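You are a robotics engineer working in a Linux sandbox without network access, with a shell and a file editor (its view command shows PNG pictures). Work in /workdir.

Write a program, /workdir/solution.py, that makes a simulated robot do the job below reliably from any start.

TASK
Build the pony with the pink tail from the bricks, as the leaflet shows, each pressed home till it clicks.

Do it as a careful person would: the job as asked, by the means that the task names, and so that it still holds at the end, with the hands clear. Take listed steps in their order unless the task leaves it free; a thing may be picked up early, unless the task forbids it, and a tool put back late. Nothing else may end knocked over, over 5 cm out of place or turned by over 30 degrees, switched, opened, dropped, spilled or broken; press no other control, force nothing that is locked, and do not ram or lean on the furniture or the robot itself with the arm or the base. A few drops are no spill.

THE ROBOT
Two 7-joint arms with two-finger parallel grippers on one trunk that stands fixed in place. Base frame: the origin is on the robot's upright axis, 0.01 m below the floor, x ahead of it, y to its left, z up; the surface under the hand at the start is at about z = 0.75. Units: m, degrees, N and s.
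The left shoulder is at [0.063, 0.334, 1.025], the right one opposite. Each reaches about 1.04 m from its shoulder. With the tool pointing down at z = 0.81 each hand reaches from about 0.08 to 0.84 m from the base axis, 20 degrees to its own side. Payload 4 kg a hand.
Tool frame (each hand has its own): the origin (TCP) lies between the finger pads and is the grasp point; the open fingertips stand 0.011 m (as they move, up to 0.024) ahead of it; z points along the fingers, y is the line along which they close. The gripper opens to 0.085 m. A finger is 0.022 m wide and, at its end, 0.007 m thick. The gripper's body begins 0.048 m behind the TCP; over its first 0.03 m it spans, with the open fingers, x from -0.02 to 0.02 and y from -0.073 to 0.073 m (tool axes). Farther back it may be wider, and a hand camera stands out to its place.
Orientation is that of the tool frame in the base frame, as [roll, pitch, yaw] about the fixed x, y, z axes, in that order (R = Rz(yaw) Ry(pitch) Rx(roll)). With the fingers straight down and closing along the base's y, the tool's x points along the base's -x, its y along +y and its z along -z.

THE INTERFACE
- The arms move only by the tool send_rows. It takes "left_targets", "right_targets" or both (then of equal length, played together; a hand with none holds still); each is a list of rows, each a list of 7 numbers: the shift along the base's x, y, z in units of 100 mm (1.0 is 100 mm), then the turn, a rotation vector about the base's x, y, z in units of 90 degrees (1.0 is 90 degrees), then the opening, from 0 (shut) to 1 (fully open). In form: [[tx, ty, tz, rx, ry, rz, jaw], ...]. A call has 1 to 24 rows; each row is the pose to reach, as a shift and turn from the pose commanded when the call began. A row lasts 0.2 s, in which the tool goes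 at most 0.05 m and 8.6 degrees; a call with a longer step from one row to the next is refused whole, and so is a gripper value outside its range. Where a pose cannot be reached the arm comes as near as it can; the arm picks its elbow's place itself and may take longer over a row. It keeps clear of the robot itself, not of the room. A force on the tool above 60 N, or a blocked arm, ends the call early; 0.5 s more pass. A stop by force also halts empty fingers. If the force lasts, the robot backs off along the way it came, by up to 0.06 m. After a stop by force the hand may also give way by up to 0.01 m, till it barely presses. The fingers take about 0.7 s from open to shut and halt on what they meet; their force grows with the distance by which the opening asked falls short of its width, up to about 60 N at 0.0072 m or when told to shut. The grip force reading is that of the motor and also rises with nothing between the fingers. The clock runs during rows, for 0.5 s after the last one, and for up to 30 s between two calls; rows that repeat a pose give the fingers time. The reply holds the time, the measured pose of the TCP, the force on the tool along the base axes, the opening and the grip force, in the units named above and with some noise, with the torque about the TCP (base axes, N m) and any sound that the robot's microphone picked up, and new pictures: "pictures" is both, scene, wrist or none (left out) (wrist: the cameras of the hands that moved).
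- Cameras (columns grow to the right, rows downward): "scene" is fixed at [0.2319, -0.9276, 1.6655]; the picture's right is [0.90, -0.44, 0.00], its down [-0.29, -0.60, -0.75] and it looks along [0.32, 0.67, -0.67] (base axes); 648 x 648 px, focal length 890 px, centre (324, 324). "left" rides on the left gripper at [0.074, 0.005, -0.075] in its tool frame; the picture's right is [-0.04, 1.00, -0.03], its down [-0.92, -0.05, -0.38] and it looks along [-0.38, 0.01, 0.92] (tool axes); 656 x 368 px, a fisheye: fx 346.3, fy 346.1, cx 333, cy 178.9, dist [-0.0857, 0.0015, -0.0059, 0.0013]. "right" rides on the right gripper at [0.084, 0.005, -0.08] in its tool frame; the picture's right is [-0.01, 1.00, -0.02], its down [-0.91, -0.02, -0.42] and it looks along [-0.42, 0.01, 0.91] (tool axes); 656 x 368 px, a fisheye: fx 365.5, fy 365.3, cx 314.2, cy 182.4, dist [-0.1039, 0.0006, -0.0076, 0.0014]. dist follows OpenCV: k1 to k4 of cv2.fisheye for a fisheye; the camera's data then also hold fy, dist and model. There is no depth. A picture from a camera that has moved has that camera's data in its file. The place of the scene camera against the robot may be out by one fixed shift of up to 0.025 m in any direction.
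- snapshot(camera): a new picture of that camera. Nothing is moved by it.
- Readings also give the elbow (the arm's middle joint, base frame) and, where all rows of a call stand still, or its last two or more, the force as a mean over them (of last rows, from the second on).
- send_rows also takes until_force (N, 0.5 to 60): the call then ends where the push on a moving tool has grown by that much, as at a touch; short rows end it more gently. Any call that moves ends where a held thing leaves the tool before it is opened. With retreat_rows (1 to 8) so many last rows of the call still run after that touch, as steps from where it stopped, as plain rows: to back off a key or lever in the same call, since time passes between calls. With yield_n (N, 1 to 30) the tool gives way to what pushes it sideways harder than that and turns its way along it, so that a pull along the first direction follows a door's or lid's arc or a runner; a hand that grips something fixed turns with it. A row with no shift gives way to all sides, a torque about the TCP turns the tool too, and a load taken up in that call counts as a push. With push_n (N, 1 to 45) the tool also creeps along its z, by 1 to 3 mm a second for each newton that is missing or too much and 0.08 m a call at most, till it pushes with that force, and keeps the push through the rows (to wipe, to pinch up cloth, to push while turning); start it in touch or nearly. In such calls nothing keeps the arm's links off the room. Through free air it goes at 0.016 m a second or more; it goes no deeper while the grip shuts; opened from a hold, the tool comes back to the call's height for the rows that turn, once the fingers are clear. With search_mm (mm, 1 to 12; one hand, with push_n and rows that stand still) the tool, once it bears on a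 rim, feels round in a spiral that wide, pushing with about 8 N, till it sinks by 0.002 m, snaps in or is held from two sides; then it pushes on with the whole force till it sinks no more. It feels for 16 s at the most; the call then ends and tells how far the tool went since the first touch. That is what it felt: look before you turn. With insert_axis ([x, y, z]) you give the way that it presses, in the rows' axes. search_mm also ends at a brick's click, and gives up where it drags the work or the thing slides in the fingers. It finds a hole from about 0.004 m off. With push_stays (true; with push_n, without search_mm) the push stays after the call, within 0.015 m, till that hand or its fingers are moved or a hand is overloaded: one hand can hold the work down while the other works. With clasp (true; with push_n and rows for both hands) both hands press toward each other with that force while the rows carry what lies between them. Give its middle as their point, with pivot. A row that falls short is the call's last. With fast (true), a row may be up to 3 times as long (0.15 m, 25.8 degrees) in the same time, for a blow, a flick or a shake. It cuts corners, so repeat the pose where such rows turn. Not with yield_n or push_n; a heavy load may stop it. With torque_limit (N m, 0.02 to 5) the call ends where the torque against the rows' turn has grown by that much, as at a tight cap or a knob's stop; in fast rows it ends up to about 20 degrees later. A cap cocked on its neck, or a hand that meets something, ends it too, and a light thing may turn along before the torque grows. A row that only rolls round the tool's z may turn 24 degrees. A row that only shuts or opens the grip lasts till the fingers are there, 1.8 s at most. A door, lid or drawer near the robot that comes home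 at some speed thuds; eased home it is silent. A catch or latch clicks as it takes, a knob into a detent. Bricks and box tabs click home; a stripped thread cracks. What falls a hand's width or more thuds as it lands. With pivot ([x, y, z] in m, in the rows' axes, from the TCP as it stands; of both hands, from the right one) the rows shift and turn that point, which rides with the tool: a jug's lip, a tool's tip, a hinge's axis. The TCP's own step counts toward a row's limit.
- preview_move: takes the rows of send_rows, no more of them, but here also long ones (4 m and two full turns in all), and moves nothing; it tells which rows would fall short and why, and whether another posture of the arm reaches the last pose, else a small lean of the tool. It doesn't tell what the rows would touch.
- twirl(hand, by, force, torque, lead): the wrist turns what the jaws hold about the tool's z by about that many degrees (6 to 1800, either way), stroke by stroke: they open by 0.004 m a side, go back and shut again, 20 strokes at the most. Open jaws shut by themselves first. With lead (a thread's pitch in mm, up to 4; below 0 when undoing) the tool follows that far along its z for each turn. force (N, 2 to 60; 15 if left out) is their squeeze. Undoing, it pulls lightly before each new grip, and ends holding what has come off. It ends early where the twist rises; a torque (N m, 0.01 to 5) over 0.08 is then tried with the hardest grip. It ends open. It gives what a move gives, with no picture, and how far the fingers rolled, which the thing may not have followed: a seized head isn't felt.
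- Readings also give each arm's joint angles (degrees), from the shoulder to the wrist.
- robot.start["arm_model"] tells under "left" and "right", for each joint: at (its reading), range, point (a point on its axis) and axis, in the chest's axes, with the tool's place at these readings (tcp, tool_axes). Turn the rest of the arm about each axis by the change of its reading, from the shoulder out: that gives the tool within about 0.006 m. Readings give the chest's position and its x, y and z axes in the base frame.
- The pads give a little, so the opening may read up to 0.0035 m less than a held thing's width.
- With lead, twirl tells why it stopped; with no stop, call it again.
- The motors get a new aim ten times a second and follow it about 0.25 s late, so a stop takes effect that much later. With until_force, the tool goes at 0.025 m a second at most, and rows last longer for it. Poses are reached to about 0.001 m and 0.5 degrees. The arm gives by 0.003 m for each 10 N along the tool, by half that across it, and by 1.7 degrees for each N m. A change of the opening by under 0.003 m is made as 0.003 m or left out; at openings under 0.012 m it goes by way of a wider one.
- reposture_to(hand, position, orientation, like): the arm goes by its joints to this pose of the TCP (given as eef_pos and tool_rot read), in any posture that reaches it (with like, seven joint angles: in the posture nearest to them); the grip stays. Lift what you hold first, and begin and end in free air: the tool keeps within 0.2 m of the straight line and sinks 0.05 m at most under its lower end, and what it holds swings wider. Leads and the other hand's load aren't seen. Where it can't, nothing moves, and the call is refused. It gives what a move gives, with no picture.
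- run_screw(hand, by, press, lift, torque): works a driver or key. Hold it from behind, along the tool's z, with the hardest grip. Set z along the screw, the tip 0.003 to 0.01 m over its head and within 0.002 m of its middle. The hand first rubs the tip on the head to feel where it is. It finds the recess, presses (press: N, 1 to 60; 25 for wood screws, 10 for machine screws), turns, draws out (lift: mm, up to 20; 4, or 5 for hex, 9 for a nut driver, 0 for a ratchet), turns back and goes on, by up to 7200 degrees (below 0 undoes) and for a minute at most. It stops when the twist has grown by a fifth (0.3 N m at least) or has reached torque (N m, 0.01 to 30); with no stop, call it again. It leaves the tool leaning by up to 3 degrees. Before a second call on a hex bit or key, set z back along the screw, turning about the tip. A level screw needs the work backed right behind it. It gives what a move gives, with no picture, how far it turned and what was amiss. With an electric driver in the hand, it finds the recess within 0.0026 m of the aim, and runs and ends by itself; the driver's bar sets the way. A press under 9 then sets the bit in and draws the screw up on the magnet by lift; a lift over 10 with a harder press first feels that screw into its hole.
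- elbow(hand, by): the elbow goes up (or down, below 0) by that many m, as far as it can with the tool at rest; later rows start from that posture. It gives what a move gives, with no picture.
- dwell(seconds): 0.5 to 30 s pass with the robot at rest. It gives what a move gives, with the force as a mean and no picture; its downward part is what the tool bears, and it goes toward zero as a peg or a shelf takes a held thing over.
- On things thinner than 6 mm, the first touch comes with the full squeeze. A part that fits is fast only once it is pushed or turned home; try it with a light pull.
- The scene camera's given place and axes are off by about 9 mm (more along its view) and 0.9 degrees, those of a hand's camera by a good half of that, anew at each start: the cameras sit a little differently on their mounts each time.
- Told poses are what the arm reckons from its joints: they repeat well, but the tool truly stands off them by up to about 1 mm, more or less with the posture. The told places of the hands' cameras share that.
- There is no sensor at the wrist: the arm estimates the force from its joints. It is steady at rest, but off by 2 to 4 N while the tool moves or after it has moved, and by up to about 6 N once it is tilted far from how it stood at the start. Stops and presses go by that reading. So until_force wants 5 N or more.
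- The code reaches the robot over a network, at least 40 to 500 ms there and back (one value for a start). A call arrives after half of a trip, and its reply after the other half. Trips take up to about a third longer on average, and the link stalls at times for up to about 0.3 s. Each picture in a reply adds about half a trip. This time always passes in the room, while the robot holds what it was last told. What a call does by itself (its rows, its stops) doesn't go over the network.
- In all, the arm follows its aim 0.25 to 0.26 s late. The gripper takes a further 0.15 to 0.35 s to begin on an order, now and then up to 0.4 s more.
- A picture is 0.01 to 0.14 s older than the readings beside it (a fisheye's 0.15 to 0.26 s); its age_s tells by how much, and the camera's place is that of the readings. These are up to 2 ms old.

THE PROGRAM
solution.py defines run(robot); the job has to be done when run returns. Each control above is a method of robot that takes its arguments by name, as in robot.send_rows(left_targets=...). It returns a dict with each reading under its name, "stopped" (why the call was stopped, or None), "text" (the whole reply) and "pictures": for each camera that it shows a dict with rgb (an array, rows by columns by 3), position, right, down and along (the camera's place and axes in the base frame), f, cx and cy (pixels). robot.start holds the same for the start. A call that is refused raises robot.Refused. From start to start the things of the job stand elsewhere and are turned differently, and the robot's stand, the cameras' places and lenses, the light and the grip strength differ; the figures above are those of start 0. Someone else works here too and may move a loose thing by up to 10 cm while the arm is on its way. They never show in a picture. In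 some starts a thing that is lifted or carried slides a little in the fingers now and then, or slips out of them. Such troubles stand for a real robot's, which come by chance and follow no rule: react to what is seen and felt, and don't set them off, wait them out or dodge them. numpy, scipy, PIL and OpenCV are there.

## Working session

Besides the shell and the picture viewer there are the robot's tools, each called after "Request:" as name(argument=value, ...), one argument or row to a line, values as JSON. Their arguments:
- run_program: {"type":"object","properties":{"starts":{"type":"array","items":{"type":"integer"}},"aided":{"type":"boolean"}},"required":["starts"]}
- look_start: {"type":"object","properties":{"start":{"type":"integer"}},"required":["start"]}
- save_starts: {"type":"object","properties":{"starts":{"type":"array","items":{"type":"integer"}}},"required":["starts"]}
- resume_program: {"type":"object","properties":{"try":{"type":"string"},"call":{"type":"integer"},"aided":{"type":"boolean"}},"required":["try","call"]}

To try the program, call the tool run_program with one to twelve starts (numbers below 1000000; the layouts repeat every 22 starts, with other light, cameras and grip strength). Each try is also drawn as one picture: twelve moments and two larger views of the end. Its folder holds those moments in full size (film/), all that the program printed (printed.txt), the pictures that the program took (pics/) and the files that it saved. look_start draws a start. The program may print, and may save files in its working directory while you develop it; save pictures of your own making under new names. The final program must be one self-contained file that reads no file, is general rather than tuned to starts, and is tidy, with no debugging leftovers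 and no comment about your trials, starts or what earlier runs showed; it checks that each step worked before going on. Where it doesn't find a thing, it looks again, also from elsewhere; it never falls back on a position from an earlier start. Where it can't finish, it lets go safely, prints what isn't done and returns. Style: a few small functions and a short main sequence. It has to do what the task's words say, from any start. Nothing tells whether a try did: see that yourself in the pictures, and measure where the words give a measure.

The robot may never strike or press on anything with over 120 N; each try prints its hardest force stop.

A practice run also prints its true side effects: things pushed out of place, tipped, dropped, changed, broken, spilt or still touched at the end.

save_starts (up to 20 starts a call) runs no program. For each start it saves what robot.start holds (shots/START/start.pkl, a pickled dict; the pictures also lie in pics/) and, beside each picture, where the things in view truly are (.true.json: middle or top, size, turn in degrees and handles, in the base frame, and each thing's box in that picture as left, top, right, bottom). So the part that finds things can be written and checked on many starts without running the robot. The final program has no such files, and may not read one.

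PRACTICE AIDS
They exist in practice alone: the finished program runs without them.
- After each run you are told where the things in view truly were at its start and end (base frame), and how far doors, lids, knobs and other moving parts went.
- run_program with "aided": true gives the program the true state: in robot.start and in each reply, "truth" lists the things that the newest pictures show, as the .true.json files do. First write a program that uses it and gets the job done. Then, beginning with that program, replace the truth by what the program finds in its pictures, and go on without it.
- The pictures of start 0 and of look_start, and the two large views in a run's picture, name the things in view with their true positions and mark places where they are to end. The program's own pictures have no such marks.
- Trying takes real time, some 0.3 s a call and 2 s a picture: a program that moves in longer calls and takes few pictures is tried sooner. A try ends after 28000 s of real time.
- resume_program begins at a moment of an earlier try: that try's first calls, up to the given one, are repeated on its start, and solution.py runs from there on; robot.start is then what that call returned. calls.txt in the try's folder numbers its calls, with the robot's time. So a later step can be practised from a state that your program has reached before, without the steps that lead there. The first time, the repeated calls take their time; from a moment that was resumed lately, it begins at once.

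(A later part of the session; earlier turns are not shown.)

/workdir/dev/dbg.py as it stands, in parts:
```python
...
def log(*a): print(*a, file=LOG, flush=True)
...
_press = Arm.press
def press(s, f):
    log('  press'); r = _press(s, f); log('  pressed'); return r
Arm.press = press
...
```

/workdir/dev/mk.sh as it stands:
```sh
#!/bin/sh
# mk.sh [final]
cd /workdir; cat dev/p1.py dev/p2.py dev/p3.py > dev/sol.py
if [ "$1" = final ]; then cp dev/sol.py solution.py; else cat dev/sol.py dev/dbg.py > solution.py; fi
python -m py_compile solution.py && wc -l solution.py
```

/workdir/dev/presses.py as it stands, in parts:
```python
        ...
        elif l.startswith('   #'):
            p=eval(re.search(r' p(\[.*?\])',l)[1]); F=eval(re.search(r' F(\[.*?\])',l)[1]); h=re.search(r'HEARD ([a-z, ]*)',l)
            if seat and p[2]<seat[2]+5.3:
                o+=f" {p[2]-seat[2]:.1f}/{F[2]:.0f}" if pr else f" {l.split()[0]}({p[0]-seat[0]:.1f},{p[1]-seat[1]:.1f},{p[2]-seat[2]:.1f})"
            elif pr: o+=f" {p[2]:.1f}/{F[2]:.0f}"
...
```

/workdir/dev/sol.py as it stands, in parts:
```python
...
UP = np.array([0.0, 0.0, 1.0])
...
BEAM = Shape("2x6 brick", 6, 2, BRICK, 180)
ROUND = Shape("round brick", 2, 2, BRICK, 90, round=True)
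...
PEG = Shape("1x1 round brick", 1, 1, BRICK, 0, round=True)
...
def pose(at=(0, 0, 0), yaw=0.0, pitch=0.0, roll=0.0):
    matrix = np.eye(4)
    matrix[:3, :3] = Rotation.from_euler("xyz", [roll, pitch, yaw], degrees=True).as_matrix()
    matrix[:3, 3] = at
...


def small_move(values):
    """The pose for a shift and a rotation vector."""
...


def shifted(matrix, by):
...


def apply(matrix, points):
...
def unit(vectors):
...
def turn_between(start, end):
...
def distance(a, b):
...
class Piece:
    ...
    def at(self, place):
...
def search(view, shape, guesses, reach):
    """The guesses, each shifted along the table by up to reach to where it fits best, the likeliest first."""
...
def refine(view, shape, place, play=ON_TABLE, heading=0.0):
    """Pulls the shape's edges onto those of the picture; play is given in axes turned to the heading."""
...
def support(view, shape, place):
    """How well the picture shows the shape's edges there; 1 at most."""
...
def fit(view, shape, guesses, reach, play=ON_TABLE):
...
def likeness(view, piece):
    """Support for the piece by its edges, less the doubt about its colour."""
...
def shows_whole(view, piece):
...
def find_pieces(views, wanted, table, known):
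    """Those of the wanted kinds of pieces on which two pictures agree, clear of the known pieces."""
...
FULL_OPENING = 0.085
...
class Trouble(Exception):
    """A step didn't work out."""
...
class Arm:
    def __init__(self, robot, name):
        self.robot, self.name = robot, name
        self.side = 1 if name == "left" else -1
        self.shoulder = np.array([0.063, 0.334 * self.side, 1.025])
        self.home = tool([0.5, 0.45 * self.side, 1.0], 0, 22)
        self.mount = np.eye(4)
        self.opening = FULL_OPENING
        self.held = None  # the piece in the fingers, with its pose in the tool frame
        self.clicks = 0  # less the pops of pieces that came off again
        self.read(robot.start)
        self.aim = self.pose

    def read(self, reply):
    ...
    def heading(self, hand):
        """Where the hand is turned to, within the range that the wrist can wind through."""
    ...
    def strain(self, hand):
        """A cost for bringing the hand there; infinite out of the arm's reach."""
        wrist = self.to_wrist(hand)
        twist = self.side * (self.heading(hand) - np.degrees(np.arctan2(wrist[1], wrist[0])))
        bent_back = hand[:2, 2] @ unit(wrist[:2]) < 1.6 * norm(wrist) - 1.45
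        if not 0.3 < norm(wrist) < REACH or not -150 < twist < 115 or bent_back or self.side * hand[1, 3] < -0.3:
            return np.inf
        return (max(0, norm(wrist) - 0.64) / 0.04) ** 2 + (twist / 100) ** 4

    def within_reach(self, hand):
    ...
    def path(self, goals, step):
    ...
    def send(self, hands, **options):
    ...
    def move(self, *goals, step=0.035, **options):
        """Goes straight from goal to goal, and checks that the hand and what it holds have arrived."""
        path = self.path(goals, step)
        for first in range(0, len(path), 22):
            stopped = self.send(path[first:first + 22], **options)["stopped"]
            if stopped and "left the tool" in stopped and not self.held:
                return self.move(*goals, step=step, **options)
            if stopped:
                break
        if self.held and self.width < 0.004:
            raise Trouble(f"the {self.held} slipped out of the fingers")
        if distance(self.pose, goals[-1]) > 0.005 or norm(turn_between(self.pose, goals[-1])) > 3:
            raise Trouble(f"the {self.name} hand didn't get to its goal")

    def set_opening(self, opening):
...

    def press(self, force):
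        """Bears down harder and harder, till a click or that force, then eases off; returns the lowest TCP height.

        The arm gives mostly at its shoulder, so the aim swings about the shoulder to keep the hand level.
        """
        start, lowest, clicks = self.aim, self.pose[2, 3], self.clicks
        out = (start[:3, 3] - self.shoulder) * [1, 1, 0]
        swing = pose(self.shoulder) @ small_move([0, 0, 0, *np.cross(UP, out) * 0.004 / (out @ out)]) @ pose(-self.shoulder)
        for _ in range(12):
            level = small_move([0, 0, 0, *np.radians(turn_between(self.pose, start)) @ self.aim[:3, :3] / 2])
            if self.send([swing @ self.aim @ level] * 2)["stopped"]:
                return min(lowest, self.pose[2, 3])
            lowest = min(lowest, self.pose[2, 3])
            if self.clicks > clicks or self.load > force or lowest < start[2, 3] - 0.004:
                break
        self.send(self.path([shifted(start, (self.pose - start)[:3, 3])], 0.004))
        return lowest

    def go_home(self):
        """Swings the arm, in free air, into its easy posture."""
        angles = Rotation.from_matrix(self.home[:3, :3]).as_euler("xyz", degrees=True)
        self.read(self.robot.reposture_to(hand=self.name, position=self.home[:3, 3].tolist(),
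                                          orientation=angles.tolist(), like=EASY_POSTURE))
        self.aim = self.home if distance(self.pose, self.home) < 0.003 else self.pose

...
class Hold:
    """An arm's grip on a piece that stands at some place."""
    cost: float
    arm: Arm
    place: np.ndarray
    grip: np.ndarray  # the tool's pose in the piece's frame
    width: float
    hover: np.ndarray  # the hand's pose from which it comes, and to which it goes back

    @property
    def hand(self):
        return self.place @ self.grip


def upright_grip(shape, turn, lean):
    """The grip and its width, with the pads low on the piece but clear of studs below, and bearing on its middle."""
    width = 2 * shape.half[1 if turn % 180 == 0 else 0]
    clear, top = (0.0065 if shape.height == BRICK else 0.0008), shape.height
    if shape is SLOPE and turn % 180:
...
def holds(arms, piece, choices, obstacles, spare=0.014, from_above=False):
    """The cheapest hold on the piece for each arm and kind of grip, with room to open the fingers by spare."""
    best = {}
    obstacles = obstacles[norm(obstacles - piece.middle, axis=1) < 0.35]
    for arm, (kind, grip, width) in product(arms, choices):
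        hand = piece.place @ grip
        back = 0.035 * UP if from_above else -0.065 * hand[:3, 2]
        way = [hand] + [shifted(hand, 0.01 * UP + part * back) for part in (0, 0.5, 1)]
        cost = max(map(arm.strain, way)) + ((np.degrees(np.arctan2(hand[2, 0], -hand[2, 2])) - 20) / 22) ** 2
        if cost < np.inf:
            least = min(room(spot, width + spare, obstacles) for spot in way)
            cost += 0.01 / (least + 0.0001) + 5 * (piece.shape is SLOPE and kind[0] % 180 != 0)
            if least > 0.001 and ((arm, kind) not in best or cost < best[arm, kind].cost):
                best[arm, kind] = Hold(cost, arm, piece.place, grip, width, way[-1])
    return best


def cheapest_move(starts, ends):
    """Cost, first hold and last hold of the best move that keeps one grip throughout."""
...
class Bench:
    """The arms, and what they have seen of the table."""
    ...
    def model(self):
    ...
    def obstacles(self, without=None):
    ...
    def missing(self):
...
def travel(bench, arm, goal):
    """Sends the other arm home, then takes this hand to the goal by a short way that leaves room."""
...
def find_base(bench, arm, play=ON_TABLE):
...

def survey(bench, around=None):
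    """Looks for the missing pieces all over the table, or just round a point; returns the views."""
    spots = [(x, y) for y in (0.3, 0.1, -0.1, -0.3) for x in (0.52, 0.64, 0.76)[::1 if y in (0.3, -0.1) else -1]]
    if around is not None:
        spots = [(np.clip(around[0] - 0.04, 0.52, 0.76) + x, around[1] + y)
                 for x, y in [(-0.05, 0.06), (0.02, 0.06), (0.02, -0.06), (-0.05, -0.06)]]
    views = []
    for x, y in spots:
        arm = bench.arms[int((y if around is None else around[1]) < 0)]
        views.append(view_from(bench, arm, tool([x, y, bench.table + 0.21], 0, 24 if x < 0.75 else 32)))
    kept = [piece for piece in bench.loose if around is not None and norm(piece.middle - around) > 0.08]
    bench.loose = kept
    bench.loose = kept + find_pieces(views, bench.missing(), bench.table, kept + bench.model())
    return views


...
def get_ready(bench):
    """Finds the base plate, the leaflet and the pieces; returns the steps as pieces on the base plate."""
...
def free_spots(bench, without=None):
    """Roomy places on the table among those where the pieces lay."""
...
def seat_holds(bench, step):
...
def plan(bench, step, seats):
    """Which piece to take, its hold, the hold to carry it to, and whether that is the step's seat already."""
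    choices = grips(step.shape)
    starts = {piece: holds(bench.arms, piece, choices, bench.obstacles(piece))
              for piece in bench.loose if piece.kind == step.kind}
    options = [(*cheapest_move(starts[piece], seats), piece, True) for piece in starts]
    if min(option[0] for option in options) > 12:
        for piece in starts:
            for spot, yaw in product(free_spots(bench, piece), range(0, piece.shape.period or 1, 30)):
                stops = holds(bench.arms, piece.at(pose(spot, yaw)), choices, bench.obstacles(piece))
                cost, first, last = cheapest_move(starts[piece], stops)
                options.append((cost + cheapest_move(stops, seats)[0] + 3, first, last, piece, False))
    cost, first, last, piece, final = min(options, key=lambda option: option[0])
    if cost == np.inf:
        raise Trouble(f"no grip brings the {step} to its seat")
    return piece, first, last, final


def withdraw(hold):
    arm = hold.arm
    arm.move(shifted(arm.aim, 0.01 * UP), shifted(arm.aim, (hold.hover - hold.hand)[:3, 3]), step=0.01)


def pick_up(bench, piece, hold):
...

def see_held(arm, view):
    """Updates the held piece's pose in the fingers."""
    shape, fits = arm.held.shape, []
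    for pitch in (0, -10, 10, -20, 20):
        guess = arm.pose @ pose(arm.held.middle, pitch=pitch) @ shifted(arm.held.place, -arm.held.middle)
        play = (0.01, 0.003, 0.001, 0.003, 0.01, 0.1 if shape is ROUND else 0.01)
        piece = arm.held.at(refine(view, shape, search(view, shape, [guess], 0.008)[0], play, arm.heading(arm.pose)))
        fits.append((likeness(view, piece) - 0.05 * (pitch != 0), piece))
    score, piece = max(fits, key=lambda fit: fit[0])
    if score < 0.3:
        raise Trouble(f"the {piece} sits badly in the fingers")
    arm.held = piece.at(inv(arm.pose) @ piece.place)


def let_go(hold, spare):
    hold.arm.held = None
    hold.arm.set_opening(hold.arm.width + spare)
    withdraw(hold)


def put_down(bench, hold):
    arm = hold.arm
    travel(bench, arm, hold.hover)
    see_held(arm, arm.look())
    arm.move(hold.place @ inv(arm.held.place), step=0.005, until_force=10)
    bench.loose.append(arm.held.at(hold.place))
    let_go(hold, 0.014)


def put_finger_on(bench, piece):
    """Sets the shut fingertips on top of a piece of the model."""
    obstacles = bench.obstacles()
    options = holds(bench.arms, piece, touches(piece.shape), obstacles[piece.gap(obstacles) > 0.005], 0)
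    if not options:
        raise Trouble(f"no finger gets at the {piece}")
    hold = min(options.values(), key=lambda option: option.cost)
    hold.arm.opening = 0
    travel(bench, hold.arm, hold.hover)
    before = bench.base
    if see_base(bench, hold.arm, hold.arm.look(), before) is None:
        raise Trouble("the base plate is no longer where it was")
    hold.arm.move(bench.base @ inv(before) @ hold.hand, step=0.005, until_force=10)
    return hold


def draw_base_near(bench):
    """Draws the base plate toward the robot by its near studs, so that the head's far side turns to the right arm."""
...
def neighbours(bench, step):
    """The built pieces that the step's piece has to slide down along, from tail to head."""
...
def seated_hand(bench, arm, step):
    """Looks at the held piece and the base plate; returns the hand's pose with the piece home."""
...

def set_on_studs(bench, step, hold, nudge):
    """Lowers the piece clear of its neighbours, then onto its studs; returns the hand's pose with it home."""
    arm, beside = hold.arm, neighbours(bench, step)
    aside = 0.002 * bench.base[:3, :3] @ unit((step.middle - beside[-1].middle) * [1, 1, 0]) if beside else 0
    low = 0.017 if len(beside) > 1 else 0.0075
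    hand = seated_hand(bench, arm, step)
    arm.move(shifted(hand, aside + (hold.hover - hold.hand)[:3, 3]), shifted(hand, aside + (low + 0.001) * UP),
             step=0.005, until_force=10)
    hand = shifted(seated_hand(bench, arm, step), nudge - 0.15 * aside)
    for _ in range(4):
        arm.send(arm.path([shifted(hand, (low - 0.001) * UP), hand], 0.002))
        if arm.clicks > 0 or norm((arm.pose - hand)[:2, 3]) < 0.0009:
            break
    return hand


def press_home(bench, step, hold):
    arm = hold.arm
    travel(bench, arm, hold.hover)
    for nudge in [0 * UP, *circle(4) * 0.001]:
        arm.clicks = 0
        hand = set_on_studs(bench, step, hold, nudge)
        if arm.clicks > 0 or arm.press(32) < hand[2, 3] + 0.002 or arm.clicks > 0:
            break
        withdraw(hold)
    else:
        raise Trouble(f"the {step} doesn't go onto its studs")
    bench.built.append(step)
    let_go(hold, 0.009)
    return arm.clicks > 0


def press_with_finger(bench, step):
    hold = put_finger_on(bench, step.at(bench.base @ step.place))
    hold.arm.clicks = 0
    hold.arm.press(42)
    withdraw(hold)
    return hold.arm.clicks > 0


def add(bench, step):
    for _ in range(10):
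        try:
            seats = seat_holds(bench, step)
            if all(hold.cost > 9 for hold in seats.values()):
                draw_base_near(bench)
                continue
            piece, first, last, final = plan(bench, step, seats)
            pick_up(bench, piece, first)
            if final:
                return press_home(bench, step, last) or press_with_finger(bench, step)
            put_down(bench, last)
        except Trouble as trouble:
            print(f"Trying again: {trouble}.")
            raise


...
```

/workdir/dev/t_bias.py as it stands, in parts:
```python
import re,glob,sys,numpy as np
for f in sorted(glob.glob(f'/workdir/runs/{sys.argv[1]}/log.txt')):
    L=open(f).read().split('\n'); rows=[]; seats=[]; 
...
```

```bash
cd /workdir && cp dev/p2.py dev/p2_v1.py && cp dev/p3.py dev/p3_v1.py && python - <<'E'
import re
def sub(s,a,b):
    assert s.count(a)==1,(s.count(a),a); return s.replace(a,b)
def between(s,a,b,new):
    i=s.index(a); j=s.index(b,i) if b else len(s); return s[:i]+new+s[j:]
s=open('dev/p2.py').read()
s=between(s,'    def press(self','    def go_home','''    def press(self, force, probe=np.inf):
        """Bears down till a click or that force, then eases off; returns how far the hand sank.

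        What hasn't given at all under the probe force is pressed no harder. The arm gives mostly at its
        shoulder, so the aim swings about the shoulder to keep the hand level.
        """
        start, top, sunk = self.aim, self.pose[2, 3], 0
        out = (start[:3, 3] - self.shoulder) * [1, 1, 0]
        swing = pose(self.shoulder) @ small_move([0, 0, 0, *np.cross(UP, out) * 0.004 / (out @ out)]) @ pose(-self.shoulder)
        for _ in range(12):
            if self.clicks > 0 or self.load > (force if sunk > 0.00015 else min(force, probe)) or sunk > 0.006:
                break
            level = small_move([0, 0, 0, *np.radians(turn_between(self.pose, start)) @ self.aim[:3, :3] / 2])
            if self.send([swing @ self.aim @ level] * 2)["stopped"]:
                return sunk
            sunk = max(sunk, top - self.pose[2, 3])
        self.send(self.path([shifted(start, (self.pose - start)[:3, 3])], 0.004))
        return sunk

''')
s=sub(s,'''        self.read(robot.start)
''','''        self.snags = []  # poses that it failed to get to
        self.read(robot.start)
''')
s=sub(s,'''        return (max(0, norm(wrist) - 0.64) / 0.04) ** 2 + (twist / 100) ** 4
''','''        snags = sum(distance(hand, snag) < 0.02 and norm(turn_between(hand, snag)) < 20 for snag in self.snags)
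        return (max(0, norm(wrist) - 0.64) / 0.04) ** 2 + (twist / 100) ** 4 + 2 * snags
''')
s=sub(s,'''            raise Trouble(f"the {self.held} slipped out of the fingers")
''','''            lost, self.held = self.held, None
            raise Trouble(f"the {lost} slipped out of the fingers")
''')
s=sub(s,'''> 3:
            raise Trouble(f"the {self.name} hand''','''> 3:
            self.snags.append(goals[-1])
            raise Trouble(f"the {self.name} hand''')
s=sub(s,'''    hover: np.ndarray  # the hand's pose from which it comes, and to which it goes back
''','''    back: np.ndarray  # the way by which the hand comes and goes
''')
s=sub(s,'''        return self.place @ self.grip

''','''        return self.place @ self.grip

    @property
    def hover(self):
        return shifted(self.hand, self.back)

''')
s=sub(s,'grip, width, way[-1])','grip, width, 0.01 * UP + back)')
open('dev/p2.py','w').write(s)

s=open('dev/p3.py').read()
s=s.replace('(hold.hover - hold.hand)[:3, 3]','hold.back')
s=between(s,'    kept = [piece for piece in bench.loose if around','    return views','''    bench.loose = [piece for piece in bench.loose if still_there(piece, views)]
    bench.loose += find_pieces(views, bench.missing(), bench.table, bench.loose + bench.model())
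''')
s=sub(s,'''def survey(bench''','''def still_there(piece, views):
    return max((likeness(view, piece.at(refine(view, piece.shape, piece.place)))
                for view in views if shows_whole(view, piece)), default=1) > 0.45


def survey(bench''')
s=between(s,'def see_held','def let_go','''def see_held(arm, view):
    """Updates the held piece's pose in the fingers."""
    shape, fits = arm.held.shape, []
    for pitch in (0,) if shape is PEG else (0, -10, 10, -20, 20):
        guess = arm.pose @ pose(arm.held.middle, pitch=pitch) @ shifted(arm.held.place, -arm.held.middle)
        play = (0.01, 0.003, 0.001, 0.003, 0.01, 0.1 if shape is ROUND else 0.01)
        place = refine(view, shape, search(view, shape, [guess], 0.008)[0], play, arm.heading(arm.pose))
        fits.append((support(view, shape, place) - 0.05 * (pitch != 0), place))
    score, place = max(fits, key=lambda fit: fit[0])
    if score > 0.3:
        arm.held = arm.held.at(inv(arm.pose) @ place)
    return score > 0.3


''')
s=sub(s,'''    see_held(arm, view)
    if see_base''','''    if not see_held(arm, view):
        raise Trouble(f"the {step} sits badly in the fingers")
    if see_base''')
s=sub(s,'''    arm.move(hold.place @ inv(arm.held.place), step=0.005, until_force=10)
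''','''    arm.send(arm.path([hold.place @ inv(arm.held.place)], 0.005)[-22:], until_force=10)
''')
s=between(s,'def set_on_studs',None,'''def press_home(bench, step, hold):
    """Lowers the piece clear of its neighbours and presses; if it only stands on the studs, tries a little aside."""
    arm, beside = hold.arm, neighbours(bench, step)
    aside = 0.002 * bench.base[:3, :3] @ unit((step.middle - beside[-1].middle) * [1, 1, 0]) if beside else 0
    low = (0.017 if len(beside) > 1 else 0.0075) * UP
    force = {PEG: 14, BEAM: 33}.get(step.shape, 26)
    travel(bench, arm, hold.hover)
    hand = seated_hand(bench, arm, step)
    way = shifted(hand, aside + hold.back)
    for count in range(18):
        arm.move(way, shifted(hand, aside + low + 0.001 * UP), step=0.005, until_force=10)
        nudge = pose(yaw=45 + 137.5 * count)[:3, 0] * 0.0006 * np.sqrt(count)
        hand, arm.clicks = shifted(seated_hand(bench, arm, step), nudge - 0.15 * aside), 0
        arm.send(arm.path([shifted(hand, low - 0.001 * UP), shifted(hand, 0.001 * UP)], 0.002))
        sunk = arm.press(force, force / 2)
        if arm.clicks > 0 or (sunk > 0.0005 and step.shape is not PEG):
            bench.built.append(step)
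            let_go(hold, 0.009)
            return arm.clicks > 0
        if sunk > 0.002:
            break
        way = shifted(arm.aim, 0.004 * UP)
    raise Trouble(f"the {step} doesn't go onto its studs")


def press_with_finger(bench, step):
    """For a piece that slid in the fingers before it clicked."""
    for _ in range(2):
        hold = put_finger_on(bench, step.at(bench.base @ step.place))
        arm = hold.arm
        proud = (arm.pose - hold.hand)[2, 3] - arm.press(42)
        withdraw(hold)
        if arm.clicks > 0:
            return
    if abs(proud) > 0.0025:
        bench.built.remove(step)
        if proud > 0:
            bench.loose.append(step.at(shifted(bench.base @ step.place, proud * UP)))
        raise Trouble(f"the {step} isn't on its studs")
    print(f"The {step} is down, but no click was heard.")


def advance(bench, step):
    """Does the next thing that brings the step's piece toward its seat."""
    seats = seat_holds(bench, step)
    if all(hold.cost > 9 for hold in seats.values()) and bench.base[0, 3] > 0.6:
        return draw_base_near(bench)
    piece, first, last, final = plan(bench, step, seats)
    pick_up(bench, piece, first)
    if not final:
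        put_down(bench, last)
    elif not press_home(bench, step, last):
        press_with_finger(bench, step)


def back_off(bench):
    """Draws the working hand back and sets down what it holds; returns where its fingertips were."""
    arm = max(bench.arms, key=lambda arm: distance(arm.pose, arm.home))
    spot = apply(arm.pose, 0.03 * UP)
    if not arm.held and arm.width > 0.004:
        arm.set_opening(max(arm.opening, min(arm.width + 0.009, FULL_OPENING)))
    arm.send(arm.path([arm.within_reach(shifted(arm.aim, 0.03 * UP - 0.02 * arm.aim[:3, 2]))], 0.01))
    find_base(bench, arm)
    if arm.held:
        grip = [(0, inv(arm.held.place), arm.width)]
        options = [hold for at, yaw in product(free_spots(bench), range(0, 360, 30))
                   for hold in holds([arm], arm.held.at(pose(at, yaw)), grip, bench.obstacles()).values()]
        put_down(bench, min(options, key=lambda hold: hold.cost))
    return spot


def recover(bench):
    survey(bench, back_off(bench))
    if bench.missing():
        survey(bench)


def add(bench, step):
    upset = step.kind in bench.missing()
    for _ in range(14):
        try:
            if upset:
                recover(bench)
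            advance(bench, step)
            upset = False
        except Trouble as trouble:
            print(f"Trying again: {trouble}.")
            upset = True
        if step in bench.built:
            return
    raise Trouble(f"the {step} couldn't be put on")


def run(robot):
    bench = Bench(robot)
    try:
        for step in get_ready(bench):
            add(bench, step)
    except Trouble as trouble:
        print(f"The pony isn't finished: {trouble}.")
        return
    for arm in bench.arms:
        travel(bench, arm, arm.home)
''')
s=sub(s,'''    hold.arm.opening = 0
''','''    hold.arm.opening, hold.arm.clicks = 0, 0
''')
s=sub(s,'''    options = [(*cheapest_move(starts[piece], seats)''','''    if not starts:
        raise LookupError(f"no {step} was found")
    options = [(*cheapest_move(starts[piece], seats)''')
open('dev/p3.py','w').write(s)
s=open('dev/dbg.py').read()
s=sub(s,'''def press(s, f):
    log('  press'); r = _press(s, f)''','''def press(s, *f):
    log('  press'); r = _press(s, *f)''')
open('dev/dbg.py','w').write(s)
E
cat > dev/ed.py <<'E'
def sub(s,a,b):
    assert s.count(a)==1,(s.count(a),a); return s.replace(a,b)
def between(s,a,b,new):
    i=s.index(a); j=s.index(b,i) if b else len(s); return s[:i]+new+s[j:]
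E
dev/mk.sh; python -m pyflakes dev/sol.py 2>&1 | head
```

```text
1265 solution.py
python3.13: No module named pyflakes
```

Request:
run_program(
  starts=[1,3,5,6,8,9,12,13],
  aided=true,
)

```text
start 1: the program ran to its end; ended at 959 s after 470 calls; force stops 0; side effects: none; picture: runs/016_start1/film.png
truly, at the start (base frame, m): green base plate middle [0.684, 0.017, 0.736], turned -95.0 degrees; purple two-by-two brick middle [0.505, 0.315, 0.743], turned 96.0 degrees; purple two-by-two brick middle [0.859, -0.251, 0.743], turned 115.0 degrees; pink round brick middle [0.538, -0.156, 0.743], turned 99.0 degrees; white two-by-two brick middle [0.656, -0.129, 0.743], turned -39.0 degrees; white two-by-two brick middle [0.811, -0.084, 0.743], turned -89.0 degrees; pink round brick middle [0.562, -0.083, 0.743], turned 127.0 degrees; white two-by-six brick middle [0.629, 0.175, 0.743], turned 80.0 degrees; pink two-by-two sloped brick middle [0.543, 0.189, 0.743], turned -81.0 degrees; white two-by-two sloped brick middle [0.768, 0.226, 0.743], turned -82.0 degrees; teal two-by-two building plate middle [0.649, 0.284, 0.736], turned 109.0 degrees; white two-by-two brick middle [0.697, 0.163, 0.743], turned 81.0 degrees; yellow two-by-two building tile middle [0.753, 0.14, 0.734], turned -85.0 degrees; white two-by-two brick middle [0.586, -0.199, 0.743], turned 58.0 degrees; white two-by-three brick middle [0.789, -0.293, 0.743], turned -84.0 degrees; pink two-by-two sloped brick middle [0.82, -0.148, 0.743], turned -107.0 degrees
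truly, at the end (base frame, m): green base plate middle [0.681, 0.016, 0.736], turned -94.0 degrees; purple two-by-two brick middle [0.678, -0.032, 0.749], turned 86.0 degrees; purple two-by-two brick middle [0.683, 0.032, 0.749], turned 175.0 degrees; pink round brick middle [0.685, 0.064, 0.768], turned 176.0 degrees; white two-by-two brick middle [0.683, 0.032, 0.768], turned -5.0 degrees; white two-by-two brick middle [0.678, -0.032, 0.807], turned -4.0 degrees; pink round brick middle [0.685, 0.064, 0.749], turned 176.0 degrees; white two-by-six brick middle [0.68, 0.0, 0.787], turned 86.0 degrees; pink two-by-two sloped brick middle [0.685, 0.064, 0.788], turned 86.0 degrees; white two-by-two sloped brick middle [0.683, 0.032, 0.807], turned 86.0 degrees; teal two-by-two building plate middle [0.68, 0.0, 0.8], turned 86.0 degrees; white two-by-two brick middle [0.678, -0.032, 0.826], turned 176.0 degrees; yellow two-by-two building tile middle [0.68, 0.0, 0.805], turned 175.0 degrees; white two-by-two brick middle [0.678, -0.032, 0.768], turned 86.0 degrees; white two-by-three brick middle [0.678, -0.04, 0.845], turned -95.0 degrees; pink two-by-two sloped brick middle [0.678, -0.032, 0.864], turned 85.0 degrees

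start 3: the program ran to its end; ended at 934 s after 430 calls; force stops 0; side effects: none; picture: runs/016_start3/film.png
truly, at the start (base frame, m): green base plate middle [0.686, -0.086, 0.736], turned -86.0 degrees; purple two-by-two brick middle [0.529, -0.095, 0.743], turned 71.0 degrees; purple two-by-two brick middle [0.755, 0.229, 0.743], turned 88.0 degrees; pink round brick middle [0.54, -0.014, 0.743], turned 89.0 degrees; white two-by-two brick middle [0.522, -0.4, 0.743], turned -43.0 degrees; white two-by-two brick middle [0.681, -0.231, 0.743], turned -98.0 degrees; pink round brick middle [0.737, -0.291, 0.743], turned 123.0 degrees; white two-by-six brick middle [0.672, 0.092, 0.743], turned 71.0 degrees; pink two-by-two sloped brick middle [0.535, -0.268, 0.743], turned -40.0 degrees; white two-by-two sloped brick middle [0.8, -0.032, 0.743], turned -91.0 degrees; teal two-by-two building plate middle [0.763, 0.148, 0.736], turned 133.0 degrees; white two-by-two brick middle [0.84, 0.147, 0.743], turned 101.0 degrees; yellow two-by-two building tile middle [0.709, 0.183, 0.734], turned -129.0 degrees; white two-by-two brick middle [0.583, -0.171, 0.743], turned 75.0 degrees; white two-by-three brick middle [0.755, -0.205, 0.743], turned -175.0 degrees; pink two-by-two sloped brick middle [0.771, -0.38, 0.743], turned -123.0 degrees
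truly, at the end (base frame, m): green base plate middle [0.679, -0.088, 0.736], turned -85.0 degrees; purple two-by-two brick middle [0.677, -0.072, 0.749], turned 5.0 degrees; purple two-by-two brick middle [0.683, -0.136, 0.749], turned 95.0 degrees; pink round brick middle [0.675, -0.04, 0.749], turned 5.0 degrees; white two-by-two brick middle [0.683, -0.136, 0.807], turned 95.0 degrees; white two-by-two brick middle [0.683, -0.136, 0.768], turned -85.0 degrees; pink round brick middle [0.675, -0.04, 0.768], turned -175.0 degrees; white two-by-six brick middle [0.68, -0.104, 0.787], turned 95.0 degrees; pink two-by-two sloped brick middle [0.675, -0.04, 0.788], turned 95.0 degrees; white two-by-two sloped brick middle [0.678, -0.072, 0.807], turned 95.0 degrees; teal two-by-two building plate middle [0.68, -0.104, 0.8], turned 95.0 degrees; white two-by-two brick middle [0.683, -0.136, 0.826], turned 95.0 degrees; yellow two-by-two building tile middle [0.68, -0.104, 0.805], turned 95.0 degrees; white two-by-two brick middle [0.677, -0.072, 0.768], turned -175.0 degrees; white two-by-three brick middle [0.684, -0.144, 0.845], turned 95.0 degrees; pink two-by-two sloped brick middle [0.683, -0.136, 0.864], turned 95.0 degrees

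start 5: the program ran to its end; ended at 1262 s after 668 calls; force stops 0; side effects: none; picture: runs/016_start5/film.png
truly, at the start (base frame, m): green base plate middle [0.682, -0.032, 0.741], turned -97.0 degrees; purple two-by-two brick middle [0.689, -0.324, 0.747], turned 87.0 degrees; purple two-by-two brick middle [0.602, -0.254, 0.747], turned 89.0 degrees; pink round brick middle [0.749, -0.246, 0.747], turned 70.0 degrees; white two-by-two brick middle [0.552, -0.183, 0.747], turned -81.0 degrees; white two-by-two brick middle [0.829, 0.259, 0.747], turned -127.0 degrees; pink round brick middle [0.534, 0.139, 0.747], turned 95.0 degrees; white two-by-six brick middle [0.645, 0.148, 0.747], turned 83.0 degrees; pink two-by-two sloped brick middle [0.728, 0.135, 0.747], turned -93.0 degrees; white two-by-two sloped brick middle [0.752, -0.296, 0.747], turned -97.0 degrees; teal two-by-two building plate middle [0.733, 0.221, 0.741], turned 96.0 degrees; white two-by-two brick middle [0.813, 0.158, 0.747], turned 97.0 degrees; yellow two-by-two building tile middle [0.555, 0.19, 0.739], turned -73.0 degrees; white two-by-two brick middle [0.683, -0.248, 0.747], turned 104.0 degrees; white two-by-three brick middle [0.566, -0.104, 0.747], turned 88.0 degrees; pink two-by-two sloped brick middle [0.548, 0.284, 0.747], turned -80.0 degrees
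truly, at the end (base frame, m): green base plate middle [0.679, -0.031, 0.741], turned -96.0 degrees; purple two-by-two brick middle [0.674, -0.079, 0.754], turned 84.0 degrees; purple two-by-two brick middle [0.681, -0.015, 0.754], turned 174.0 degrees; pink round brick middle [0.685, 0.017, 0.773], turned 84.0 degrees; white two-by-two brick middle [0.681, -0.015, 0.773], turned -6.0 degrees; white two-by-two brick middle [0.674, -0.079, 0.83], turned -96.0 degrees; pink round brick middle [0.685, 0.017, 0.754], turned -6.0 degrees; white two-by-six brick middle [0.678, -0.047, 0.792], turned 84.0 degrees; pink two-by-two sloped brick middle [0.674, -0.079, 0.869], turned 84.0 degrees; white two-by-two sloped brick middle [0.681, -0.015, 0.811], turned 84.0 degrees; teal two-by-two building plate middle [0.678, -0.047, 0.805], turned -6.0 degrees; white two-by-two brick middle [0.674, -0.079, 0.773], turned 84.0 degrees; yellow two-by-two building tile middle [0.678, -0.047, 0.809], turned -96.0 degrees; white two-by-two brick middle [0.674, -0.079, 0.811], turned -96.0 degrees; white two-by-three brick middle [0.674, -0.087, 0.85], turned 84.0 degrees; pink two-by-two sloped brick middle [0.684, 0.017, 0.792], turned 84.0 degrees
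Trying again: the fingers missed the white 2x2 brick.
Trying again: the base plate is no longer where it was.
Trying again: the base plate is no longer where it was.
Trying again: the base plate is no longer where it was.
Trying again: the base plate is no longer where it was.
Trying again: the base plate is no longer where it was.

start 6: the program ran to its end; ended at 1150 s after 538 calls; force stops 0; side effects: none; picture: runs/016_start6/film.png
truly, at the start (base frame, m): green base plate middle [0.708, -0.112, 0.743], turned -62.0 degrees; purple two-by-two brick middle [0.653, -0.246, 0.749], turned 78.0 degrees; purple two-by-two brick middle [0.677, 0.03, 0.749], turned 77.0 degrees; pink round brick middle [0.613, -0.311, 0.749], turned 76.0 degrees; white two-by-two brick middle [0.738, -0.403, 0.749], turned -85.0 degrees; white two-by-two brick middle [0.895, 0.191, 0.749], turned -90.0 degrees; pink round brick middle [0.605, -0.19, 0.749], turned 105.0 degrees; white two-by-six brick middle [0.577, 0.036, 0.749], turned 115.0 degrees; pink two-by-two sloped brick middle [0.614, -0.378, 0.749], turned -81.0 degrees; white two-by-two sloped brick middle [0.764, 0.056, 0.749], turned -134.0 degrees; teal two-by-two building plate middle [0.666, 0.136, 0.743], turned 71.0 degrees; white two-by-two brick middle [0.697, -0.307, 0.749], turned 116.0 degrees; yellow two-by-two building tile middle [0.777, 0.181, 0.741], turned -122.0 degrees; white two-by-two brick middle [0.724, 0.235, 0.749], turned 88.0 degrees; white two-by-three brick middle [0.548, -0.172, 0.749], turned -111.0 degrees; pink two-by-two sloped brick middle [0.74, -0.273, 0.749], turned -97.0 degrees
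truly, at the end (base frame, m): green base plate middle [0.617, -0.158, 0.743], turned -89.0 degrees; purple two-by-two brick middle [0.618, -0.206, 0.756], turned 91.0 degrees; purple two-by-two brick middle [0.617, -0.142, 0.756], turned 1.0 degrees; pink round brick middle [0.616, -0.11, 0.756], turned 91.0 degrees; white two-by-two brick middle [0.619, -0.206, 0.833], turned -89.0 degrees; white two-by-two brick middle [0.618, -0.206, 0.813], turned -179.0 degrees; pink round brick middle [0.616, -0.11, 0.775], turned 91.0 degrees; white two-by-six brick middle [0.618, -0.174, 0.794], turned 91.0 degrees; pink two-by-two sloped brick middle [0.619, -0.206, 0.871], turned 92.0 degrees; white two-by-two sloped brick middle [0.617, -0.142, 0.813], turned 91.0 degrees; teal two-by-two building plate middle [0.618, -0.174, 0.807], turned 1.0 degrees; white two-by-two brick middle [0.618, -0.206, 0.775], turned 91.0 degrees; yellow two-by-two building tile middle [0.618, -0.174, 0.811], turned -179.0 degrees; white two-by-two brick middle [0.617, -0.142, 0.775], turned 1.0 degrees; white two-by-three brick middle [0.619, -0.214, 0.852], turned -88.0 degrees; pink two-by-two sloped brick middle [0.616, -0.11, 0.794], turned 91.0 degrees
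Trying again: the fingers missed the white 2x2 brick.
Trying again: the base plate is no longer where it was.

start 8: the program ran to its end; ended at 851 s after 448 calls; force stops 0; side effects: none; picture: runs/016_start8/film.png
truly, at the start (base frame, m): green base plate middle [0.639, -0.031, 0.748], turned -88.0 degrees; purple two-by-two brick middle [0.735, -0.159, 0.755], turned 82.0 degrees; purple two-by-two brick middle [0.774, 0.212, 0.755], turned 81.0 degrees; pink round brick middle [0.764, -0.221, 0.755], turned 90.0 degrees; white two-by-two brick middle [0.694, 0.107, 0.755], turned -80.0 degrees; white two-by-two brick middle [0.763, 0.316, 0.755], turned -90.0 degrees; pink round brick middle [0.829, -0.184, 0.755], turned 83.0 degrees; white two-by-six brick middle [0.604, 0.206, 0.755], turned 96.0 degrees; pink two-by-two sloped brick middle [0.849, -0.275, 0.755], turned -88.0 degrees; white two-by-two sloped brick middle [0.696, -0.353, 0.755], turned -57.0 degrees; teal two-by-two building plate middle [0.792, 0.135, 0.748], turned 75.0 degrees; white two-by-two brick middle [0.819, 0.044, 0.755], turned 82.0 degrees; yellow two-by-two building tile middle [0.514, 0.189, 0.746], turned -85.0 degrees; white two-by-two brick middle [0.604, -0.231, 0.755], turned 99.0 degrees; white two-by-three brick middle [0.541, -0.22, 0.755], turned -81.0 degrees; pink two-by-two sloped brick middle [0.691, 0.299, 0.755], turned -96.0 degrees
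truly, at the end (base frame, m): green base plate middle [0.641, -0.028, 0.748], turned -87.0 degrees; purple two-by-two brick middle [0.643, -0.076, 0.761], turned 93.0 degrees; purple two-by-two brick middle [0.64, -0.012, 0.761], turned 3.0 degrees; pink round brick middle [0.639, 0.02, 0.78], turned -177.0 degrees; white two-by-two brick middle [0.643, -0.076, 0.819], turned -87.0 degrees; white two-by-two brick middle [0.64, -0.012, 0.78], turned -177.0 degrees; pink round brick middle [0.639, 0.02, 0.761], turned 93.0 degrees; white two-by-six brick middle [0.641, -0.044, 0.799], turned 93.0 degrees; pink two-by-two sloped brick middle [0.643, -0.076, 0.876], turned 93.0 degrees; white two-by-two sloped brick middle [0.64, -0.012, 0.819], turned 92.0 degrees; teal two-by-two building plate middle [0.641, -0.044, 0.812], turned 3.0 degrees; white two-by-two brick middle [0.643, -0.076, 0.838], turned 93.0 degrees; yellow two-by-two building tile middle [0.641, -0.044, 0.816], turned -177.0 degrees; white two-by-two brick middle [0.643, -0.076, 0.78], turned 93.0 degrees; white two-by-three brick middle [0.643, -0.084, 0.857], turned -87.0 degrees; pink two-by-two sloped brick middle [0.639, 0.02, 0.799], turned 93.0 degrees
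Trying again: the fingers missed the pink round brick.
Trying again: the blue 1x1 round brick slipped out of the fingers.

start 9: the program ran to its end; ended at 960 s after 487 calls; force stops 0; side effects: none; picture: runs/016_start9/film.png
truly, at the start (base frame, m): green base plate middle [0.667, -0.073, 0.75], turned -95.0 degrees; purple two-by-two brick middle [0.795, 0.212, 0.756], turned 133.0 degrees; purple two-by-two brick middle [0.534, 0.254, 0.756], turned 57.0 degrees; pink round brick middle [0.723, -0.29, 0.756], turned 93.0 degrees; white two-by-two brick middle [0.787, 0.117, 0.756], turned -99.0 degrees; white two-by-two brick middle [0.719, -0.239, 0.756], turned -89.0 degrees; pink round brick middle [0.641, -0.247, 0.756], turned 112.0 degrees; white two-by-six brick middle [0.624, 0.153, 0.756], turned 114.0 degrees; pink two-by-two sloped brick middle [0.758, 0.291, 0.756], turned -68.0 degrees; white two-by-two sloped brick middle [0.535, 0.11, 0.756], turned -105.0 degrees; teal two-by-two building plate middle [0.713, 0.212, 0.75], turned 119.0 degrees; white two-by-two brick middle [0.545, -0.264, 0.756], turned 92.0 degrees; yellow two-by-two building tile middle [0.656, 0.257, 0.748], turned -65.0 degrees; white two-by-two brick middle [0.602, 0.05, 0.756], turned 120.0 degrees; white two-by-three brick middle [0.548, -0.333, 0.756], turned -2.0 degrees; pink two-by-two sloped brick middle [0.771, -0.235, 0.756], turned -87.0 degrees
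truly, at the end (base frame, m): green base plate middle [0.665, -0.074, 0.75], turned -95.0 degrees; purple two-by-two brick middle [0.66, -0.122, 0.763], turned 175.0 degrees; purple two-by-two brick middle [0.666, -0.058, 0.763], turned -5.0 degrees; pink round brick middle [0.669, -0.026, 0.763], turned -5.0 degrees; white two-by-two brick middle [0.66, -0.122, 0.782], turned -95.0 degrees; white two-by-two brick middle [0.666, -0.058, 0.782], turned -5.0 degrees; pink round brick middle [0.669, -0.026, 0.782], turned 175.0 degrees; white two-by-six brick middle [0.663, -0.09, 0.801], turned 85.0 degrees; pink two-by-two sloped brick middle [0.669, -0.026, 0.801], turned 84.0 degrees; white two-by-two sloped brick middle [0.666, -0.058, 0.82], turned 85.0 degrees; white two-by-two brick middle [0.66, -0.122, 0.84], turned 85.0 degrees; yellow two-by-two building tile middle [0.663, -0.09, 0.818], turned -95.0 degrees; white two-by-two brick middle [0.66, -0.122, 0.82], turned 175.0 degrees; white two-by-three brick middle [0.659, -0.13, 0.859], turned 85.0 degrees; pink two-by-two sloped brick middle [0.66, -0.122, 0.878], turned 85.0 degrees; blue round brick middle [0.651, -0.129, 0.897], turned 72.0 degrees
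Trying again: the base plate is no longer where it was.

start 12: the program ran to its end; ended at 1098 s after 568 calls; force stops 0; side effects: none; picture: runs/016_start12/film.png
truly, at the start (base frame, m): green base plate middle [0.683, 0.028, 0.751], turned -64.0 degrees; purple two-by-two brick middle [0.667, -0.251, 0.757], turned 103.0 degrees; purple two-by-two brick middle [0.566, -0.199, 0.757], turned 81.0 degrees; pink round brick middle [0.804, -0.132, 0.757], turned 88.0 degrees; white two-by-two brick middle [0.761, -0.299, 0.757], turned -86.0 degrees; white two-by-two brick middle [0.752, -0.111, 0.757], turned -94.0 degrees; pink round brick middle [0.678, -0.115, 0.757], turned 69.0 degrees; white two-by-six brick middle [0.638, 0.201, 0.757], turned 108.0 degrees; pink two-by-two sloped brick middle [0.627, -0.302, 0.757], turned -103.0 degrees; white two-by-two sloped brick middle [0.91, 0.266, 0.757], turned -95.0 degrees; teal two-by-two building plate middle [0.746, 0.183, 0.751], turned 140.0 degrees; white two-by-two brick middle [0.539, 0.233, 0.757], turned 74.0 degrees; yellow two-by-two building tile middle [0.622, 0.306, 0.749], turned -72.0 degrees; white two-by-two brick middle [0.779, 0.1, 0.757], turned 113.0 degrees; white two-by-three brick middle [0.694, 0.3, 0.757], turned 79.0 degrees; pink two-by-two sloped brick middle [0.857, 0.159, 0.757], turned -44.0 degrees
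truly, at the end (base frame, m): green base plate middle [0.684, 0.031, 0.751], turned -64.0 degrees; purple two-by-two brick middle [0.705, -0.012, 0.764], turned 116.0 degrees; purple two-by-two brick middle [0.677, 0.046, 0.764], turned 26.0 degrees; pink round brick middle [0.663, 0.074, 0.764], turned 116.0 degrees; white two-by-two brick middle [0.705, -0.012, 0.84], turned -64.0 degrees; white two-by-two brick middle [0.705, -0.012, 0.783], turned -64.0 degrees; white two-by-six brick middle [0.691, 0.017, 0.802], turned 116.0 degrees; pink two-by-two sloped brick middle [0.705, -0.012, 0.879], turned 116.0 degrees; white two-by-two sloped brick middle [0.677, 0.046, 0.821], turned 116.0 degrees; white two-by-two brick middle [0.705, -0.012, 0.821], turned 26.0 degrees; yellow two-by-two building tile middle [0.691, 0.017, 0.819], turned -154.0 degrees; white two-by-two brick middle [0.677, 0.046, 0.783], turned 26.0 degrees; white two-by-three brick middle [0.708, -0.019, 0.86], turned -64.0 degrees; pink two-by-two sloped brick middle [0.663, 0.074, 0.802], turned 116.0 degrees; yellow round brick middle [0.562, 0.056, 0.757], turned -49.0 degrees; red round brick middle [0.52, 0.101, 0.757], turned -94.0 degrees
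Trying again: the red 1x1 round brick is no longer where it was.
Trying again: the red 1x1 round brick is no longer where it was.
Trying again: the red 1x1 round brick is no longer where it was.
Trying again: the red 1x1 round brick is no longer where it was.
Trying again: the red 1x1 round brick is no longer where it was.
Trying again: the red 1x1 round brick is no longer where it was.
Trying again: the red 1x1 round brick is no longer where it was.
Trying again: the red 1x1 round brick is no longer where it was.
Trying again: the red 1x1 round brick is no longer where it was.
Trying again: the red 1x1 round brick is no longer where it was.
Trying again: the red 1x1 round brick is no longer where it was.
Trying again: the red 1x1 round brick is no longer where it was.
Trying again: the red 1x1 round brick is no longer where it was.
Trying again: the red 1x1 round brick is no longer where it was.
The pony isn't finished: the red 1x1 round brick couldn't be put on.

start 13: the program ran to its end; ended at 1077 s after 492 calls; force stops 0; side effects: none; picture: runs/016_start13/film.png
truly, at the start (base frame, m): green base plate middle [0.718, 0.051, 0.741], turned -107.0 degrees; purple two-by-two brick middle [0.738, -0.242, 0.748], turned 68.0 degrees; purple two-by-two brick middle [0.54, -0.082, 0.748], turned 140.0 degrees; pink round brick middle [0.548, -0.219, 0.748], turned 101.0 degrees; white two-by-two brick middle [0.572, 0.21, 0.748], turned -91.0 degrees; white two-by-two brick middle [0.523, 0.244, 0.748], turned -81.0 degrees; pink round brick middle [0.65, -0.188, 0.748], turned 90.0 degrees; white two-by-six brick middle [0.641, 0.192, 0.748], turned 106.0 degrees; pink two-by-two sloped brick middle [0.77, 0.21, 0.748], turned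 -63.0 degrees; white two-by-two sloped brick middle [0.798, 0.343, 0.748], turned -105.0 degrees; teal two-by-two building plate middle [0.705, 0.221, 0.741], turned 96.0 degrees; white two-by-two brick middle [0.617, -0.041, 0.748], turned 123.0 degrees; yellow two-by-two building tile middle [0.596, 0.336, 0.739], turned -86.0 degrees; white two-by-two brick middle [0.72, 0.329, 0.748], turned 96.0 degrees; white two-by-three brick middle [0.601, 0.094, 0.748], turned -66.0 degrees; pink two-by-two sloped brick middle [0.638, -0.278, 0.748], turned -45.0 degrees
truly, at the end (base frame, m): green base plate middle [0.711, 0.051, 0.741], turned -106.0 degrees; purple two-by-two brick middle [0.698, 0.005, 0.754], turned 74.0 degrees; purple two-by-two brick middle [0.716, 0.066, 0.754], turned 164.0 degrees; white two-by-two brick middle [0.698, 0.005, 0.773], turned -106.0 degrees; white two-by-two brick middle [0.698, 0.005, 0.812], turned -16.0 degrees; white two-by-six brick middle [0.707, 0.036, 0.793], turned 74.0 degrees; pink two-by-two sloped brick middle [0.697, 0.005, 0.869], turned 74.0 degrees; white two-by-two sloped brick middle [0.716, 0.066, 0.812], turned 74.0 degrees; white two-by-two brick middle [0.716, 0.066, 0.774], turned 164.0 degrees; yellow two-by-two building tile middle [0.707, 0.036, 0.81], turned 164.0 degrees; white two-by-two brick middle [0.698, 0.005, 0.831], turned 74.0 degrees; white two-by-three brick middle [0.695, -0.003, 0.85], turned -106.0 degrees; pink two-by-two sloped brick middle [0.725, 0.097, 0.793], turned 74.0 degrees; red round brick middle [0.729, -0.029, 0.754], turned 32.0 degrees; yellow round brick middle [0.703, -0.005, 0.889], turned 79.0 degrees; yellow round brick middle [0.671, 0.055, 0.754], turned -133.0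 degrees
Trying again: the fingers missed the pink round brick.
```

```bash
cd /workdir; cat > dev/summ.py <<'E'
# summ.py RUNGLOB : one line per run: per step pecks/click force/finger/troubles
import sys,re,glob
for f in sorted(glob.glob(f'/workdir/runs/{sys.argv[1]}/log.txt')):
    o=f.split('/')[-2]+':'; n=0; pr=False; last=None
    for l in open(f):
        if l.startswith('PLAN'):
            k=l.split()[1]; o+=(f' {k}' if k!=last else '+')+('R' if 'REGRASP' in l else ':'); last=k
        elif l.startswith('PEGS'): o+=' '+l.split()[1]
        elif l.startswith(('TROUBLE','CRASH')): o+=f' <#{n} '+' '.join(l.split()[2:])[:44]+'>'
        elif l.startswith('FINGER'): o+='D' if 'green' in l else 'F'
        elif l.startswith('END'): o+=' '+l.strip()
        elif l.strip()=='press': o+='.'
        elif l.startswith('  held'):
            m=re.search(r'change (\[.*?\]) \[(.*?)\] like (\S+)',l); c=eval(m[1]); r=[float(x) for x in m[2].split()]
            if max(map(abs,c))>1.5 or max(map(abs,r[:2]))>2: o+=f'(#{n} slide {c} {r} {m[3]})'
        elif l.startswith('   #'):
            n=int(l.split()[0][1:]); F=eval(re.search(r' F(\[.*?\])',l)[1]); h=re.search(r'HEARD ([a-z, ]*)',l)
            if h: o+=f"{F[2]:.0f}"+h[1].strip().replace('click','*')
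    print(o)
E
python dev/summ.py '016*' | cut -c1-1100
```

```text
016_start1: yrryb 0:.12* 1:.14* 2:.11* 3:.11* 4:.11* 5:..16* 6:.9* 7:.27* 8:.12* 9R+:.13* 10:.12* 11:..11* 12:.13* 13:.12* 14R+:.14* 15:.5* 16:.8* 17:..4* 18:.4* 19:.7* END 871 s 94 pics
016_start12: rybry 0:.15* 1:.17* 2:.16* 3:.12* 4:.16* 5:.14* 6R+:.13* 7:.28* 8:.18* 9R+:.19* 10:.13* 11:.13* 12:.13* 13:.14* 14R+:.12* 15: <#386 red 1x1 round brick is no longer where it wa>+: <#400 red 1x1 round brick is no longer where it wa>+: <#414 red 1x1 round brick is no longer where it wa>+: <#428 red 1x1 round brick is no longer where it wa>+: <#442 red 1x1 round brick is no longer where it wa>+: <#456 red 1x1 round brick is no longer where it wa>+: <#470 red 1x1 round brick is no longer where it wa>+: <#484 red 1x1 round brick is no longer where it wa>+: <#498 red 1x1 round brick is no longer where it wa>+: <#512 red 1x1 round brick is no longer where it wa>+: <#526 red 1x1 round brick is no longer where it wa>+: <#540 red 1x1 round brick is no longer where it wa>+: <#554 red 1x1 round brick is no longer where it wa>+: <#568 red 1x1 round brick is no longer where it wa> <#568 red 1x1 round brick couldn't be put on> END 952 s 157 pics
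016_start13: yrryb 0:.7* 1:..10* 2:.11* 3: <#126 fingers missed the pink round brick>+:.10* 4:.11* 5:.7* 6:.11* 7:.20* 8:.12* 9:....12* 10:.8* 11:.10* 12:.(#341 slide [-1.8, 0.1, 0.4] [0.0, 0.2, -0.0] 0.59)..6* 13:.9* 14R+:.14* 15:.4* 16:.1* 17:...5* 18:.5* 19:.7* END 958 s 103 pics
016_start3: yrryb 0:.10* 1:.8* 2:.9* 3:.10* 4:.15* 5:.11* 6:.10* 7:.22* 8:.12* 9R+:.9* 10:.11* 11:.9* 12:.8* 13:.9* 14:.15* 15:...6* 16:.14* 17:.9* 18:.4* 19:..5* END 836 s 93 pics
016_start5: rbyry 0:.8* 1:.9* 2:..6* 3:.6* 4:.11* 5:.15* 6:.16* 7:.24* 8:.12* 9:.11* 10:.7* 11: <#278 fingers missed the white 2x2 brick>+:.11* 12:.28* 13:.11* 14R+:.10* 15: <#387 base plate is no longer where it was>+: <#417 base plate is no longer where it was>+: <#449 base plate is no longer where it was>+: <#479 base plate is no longer where it was>+: <#511 base plate is no longer where it was>+:...6* 16:.13* 17:(#591 slide [0.6, 2.3, 0.3] [-0.0, -0.0, -0.0] 0.11)......1* 18:..0* 19:.3* END 1132 s 162 pics
016_start6: yyrbr 0:.14* 1:.15* 2:.14* 3:.13* 4:.16* 5: <#165 fingers missed the white 2x2 brick>+:.12* 6:.14* 7:.24* 8:.13* 9:.16* 10:.13* 11:.13* 12:..25* 13:.18* 14:.18* 15:.8* 16:...11*DDDD 17:... <#471 base plate is no longer where it was>+:.8* 18:.11* 19:.6* END 1021 s 117 pics
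016_start8: byyrr 0:.9* 1:.12* 2:.15* 3: <#122 fingers missed the pink round brick>+:.15* 4:.12* 5:.12* 6:.12* 7:.29* 8:..13* 9:.12* 10:.11* 11:.10* 12:.18* 13:.14* 14R+:.11* 15:-0thud <#409 blue 1x1 round brick slipped out of the fing> <#448 (most recent call last):> END 790 s 111 pics
016_start9: rbyry 0:.9* 1:.10* 2:.7* 3:.9* 4:.6* 5:.10* 6R+:.8* 7:.18* 8:.10* 9:.F.20* 10:.10* 11:.10* 12: <#309 base plate is no longer where it was>+:.9* 13:..11* 14R+:.9* 15:.5* 16:.5* 17:.5* 18:...6* 19:.8* END 881 s 105 pics
```

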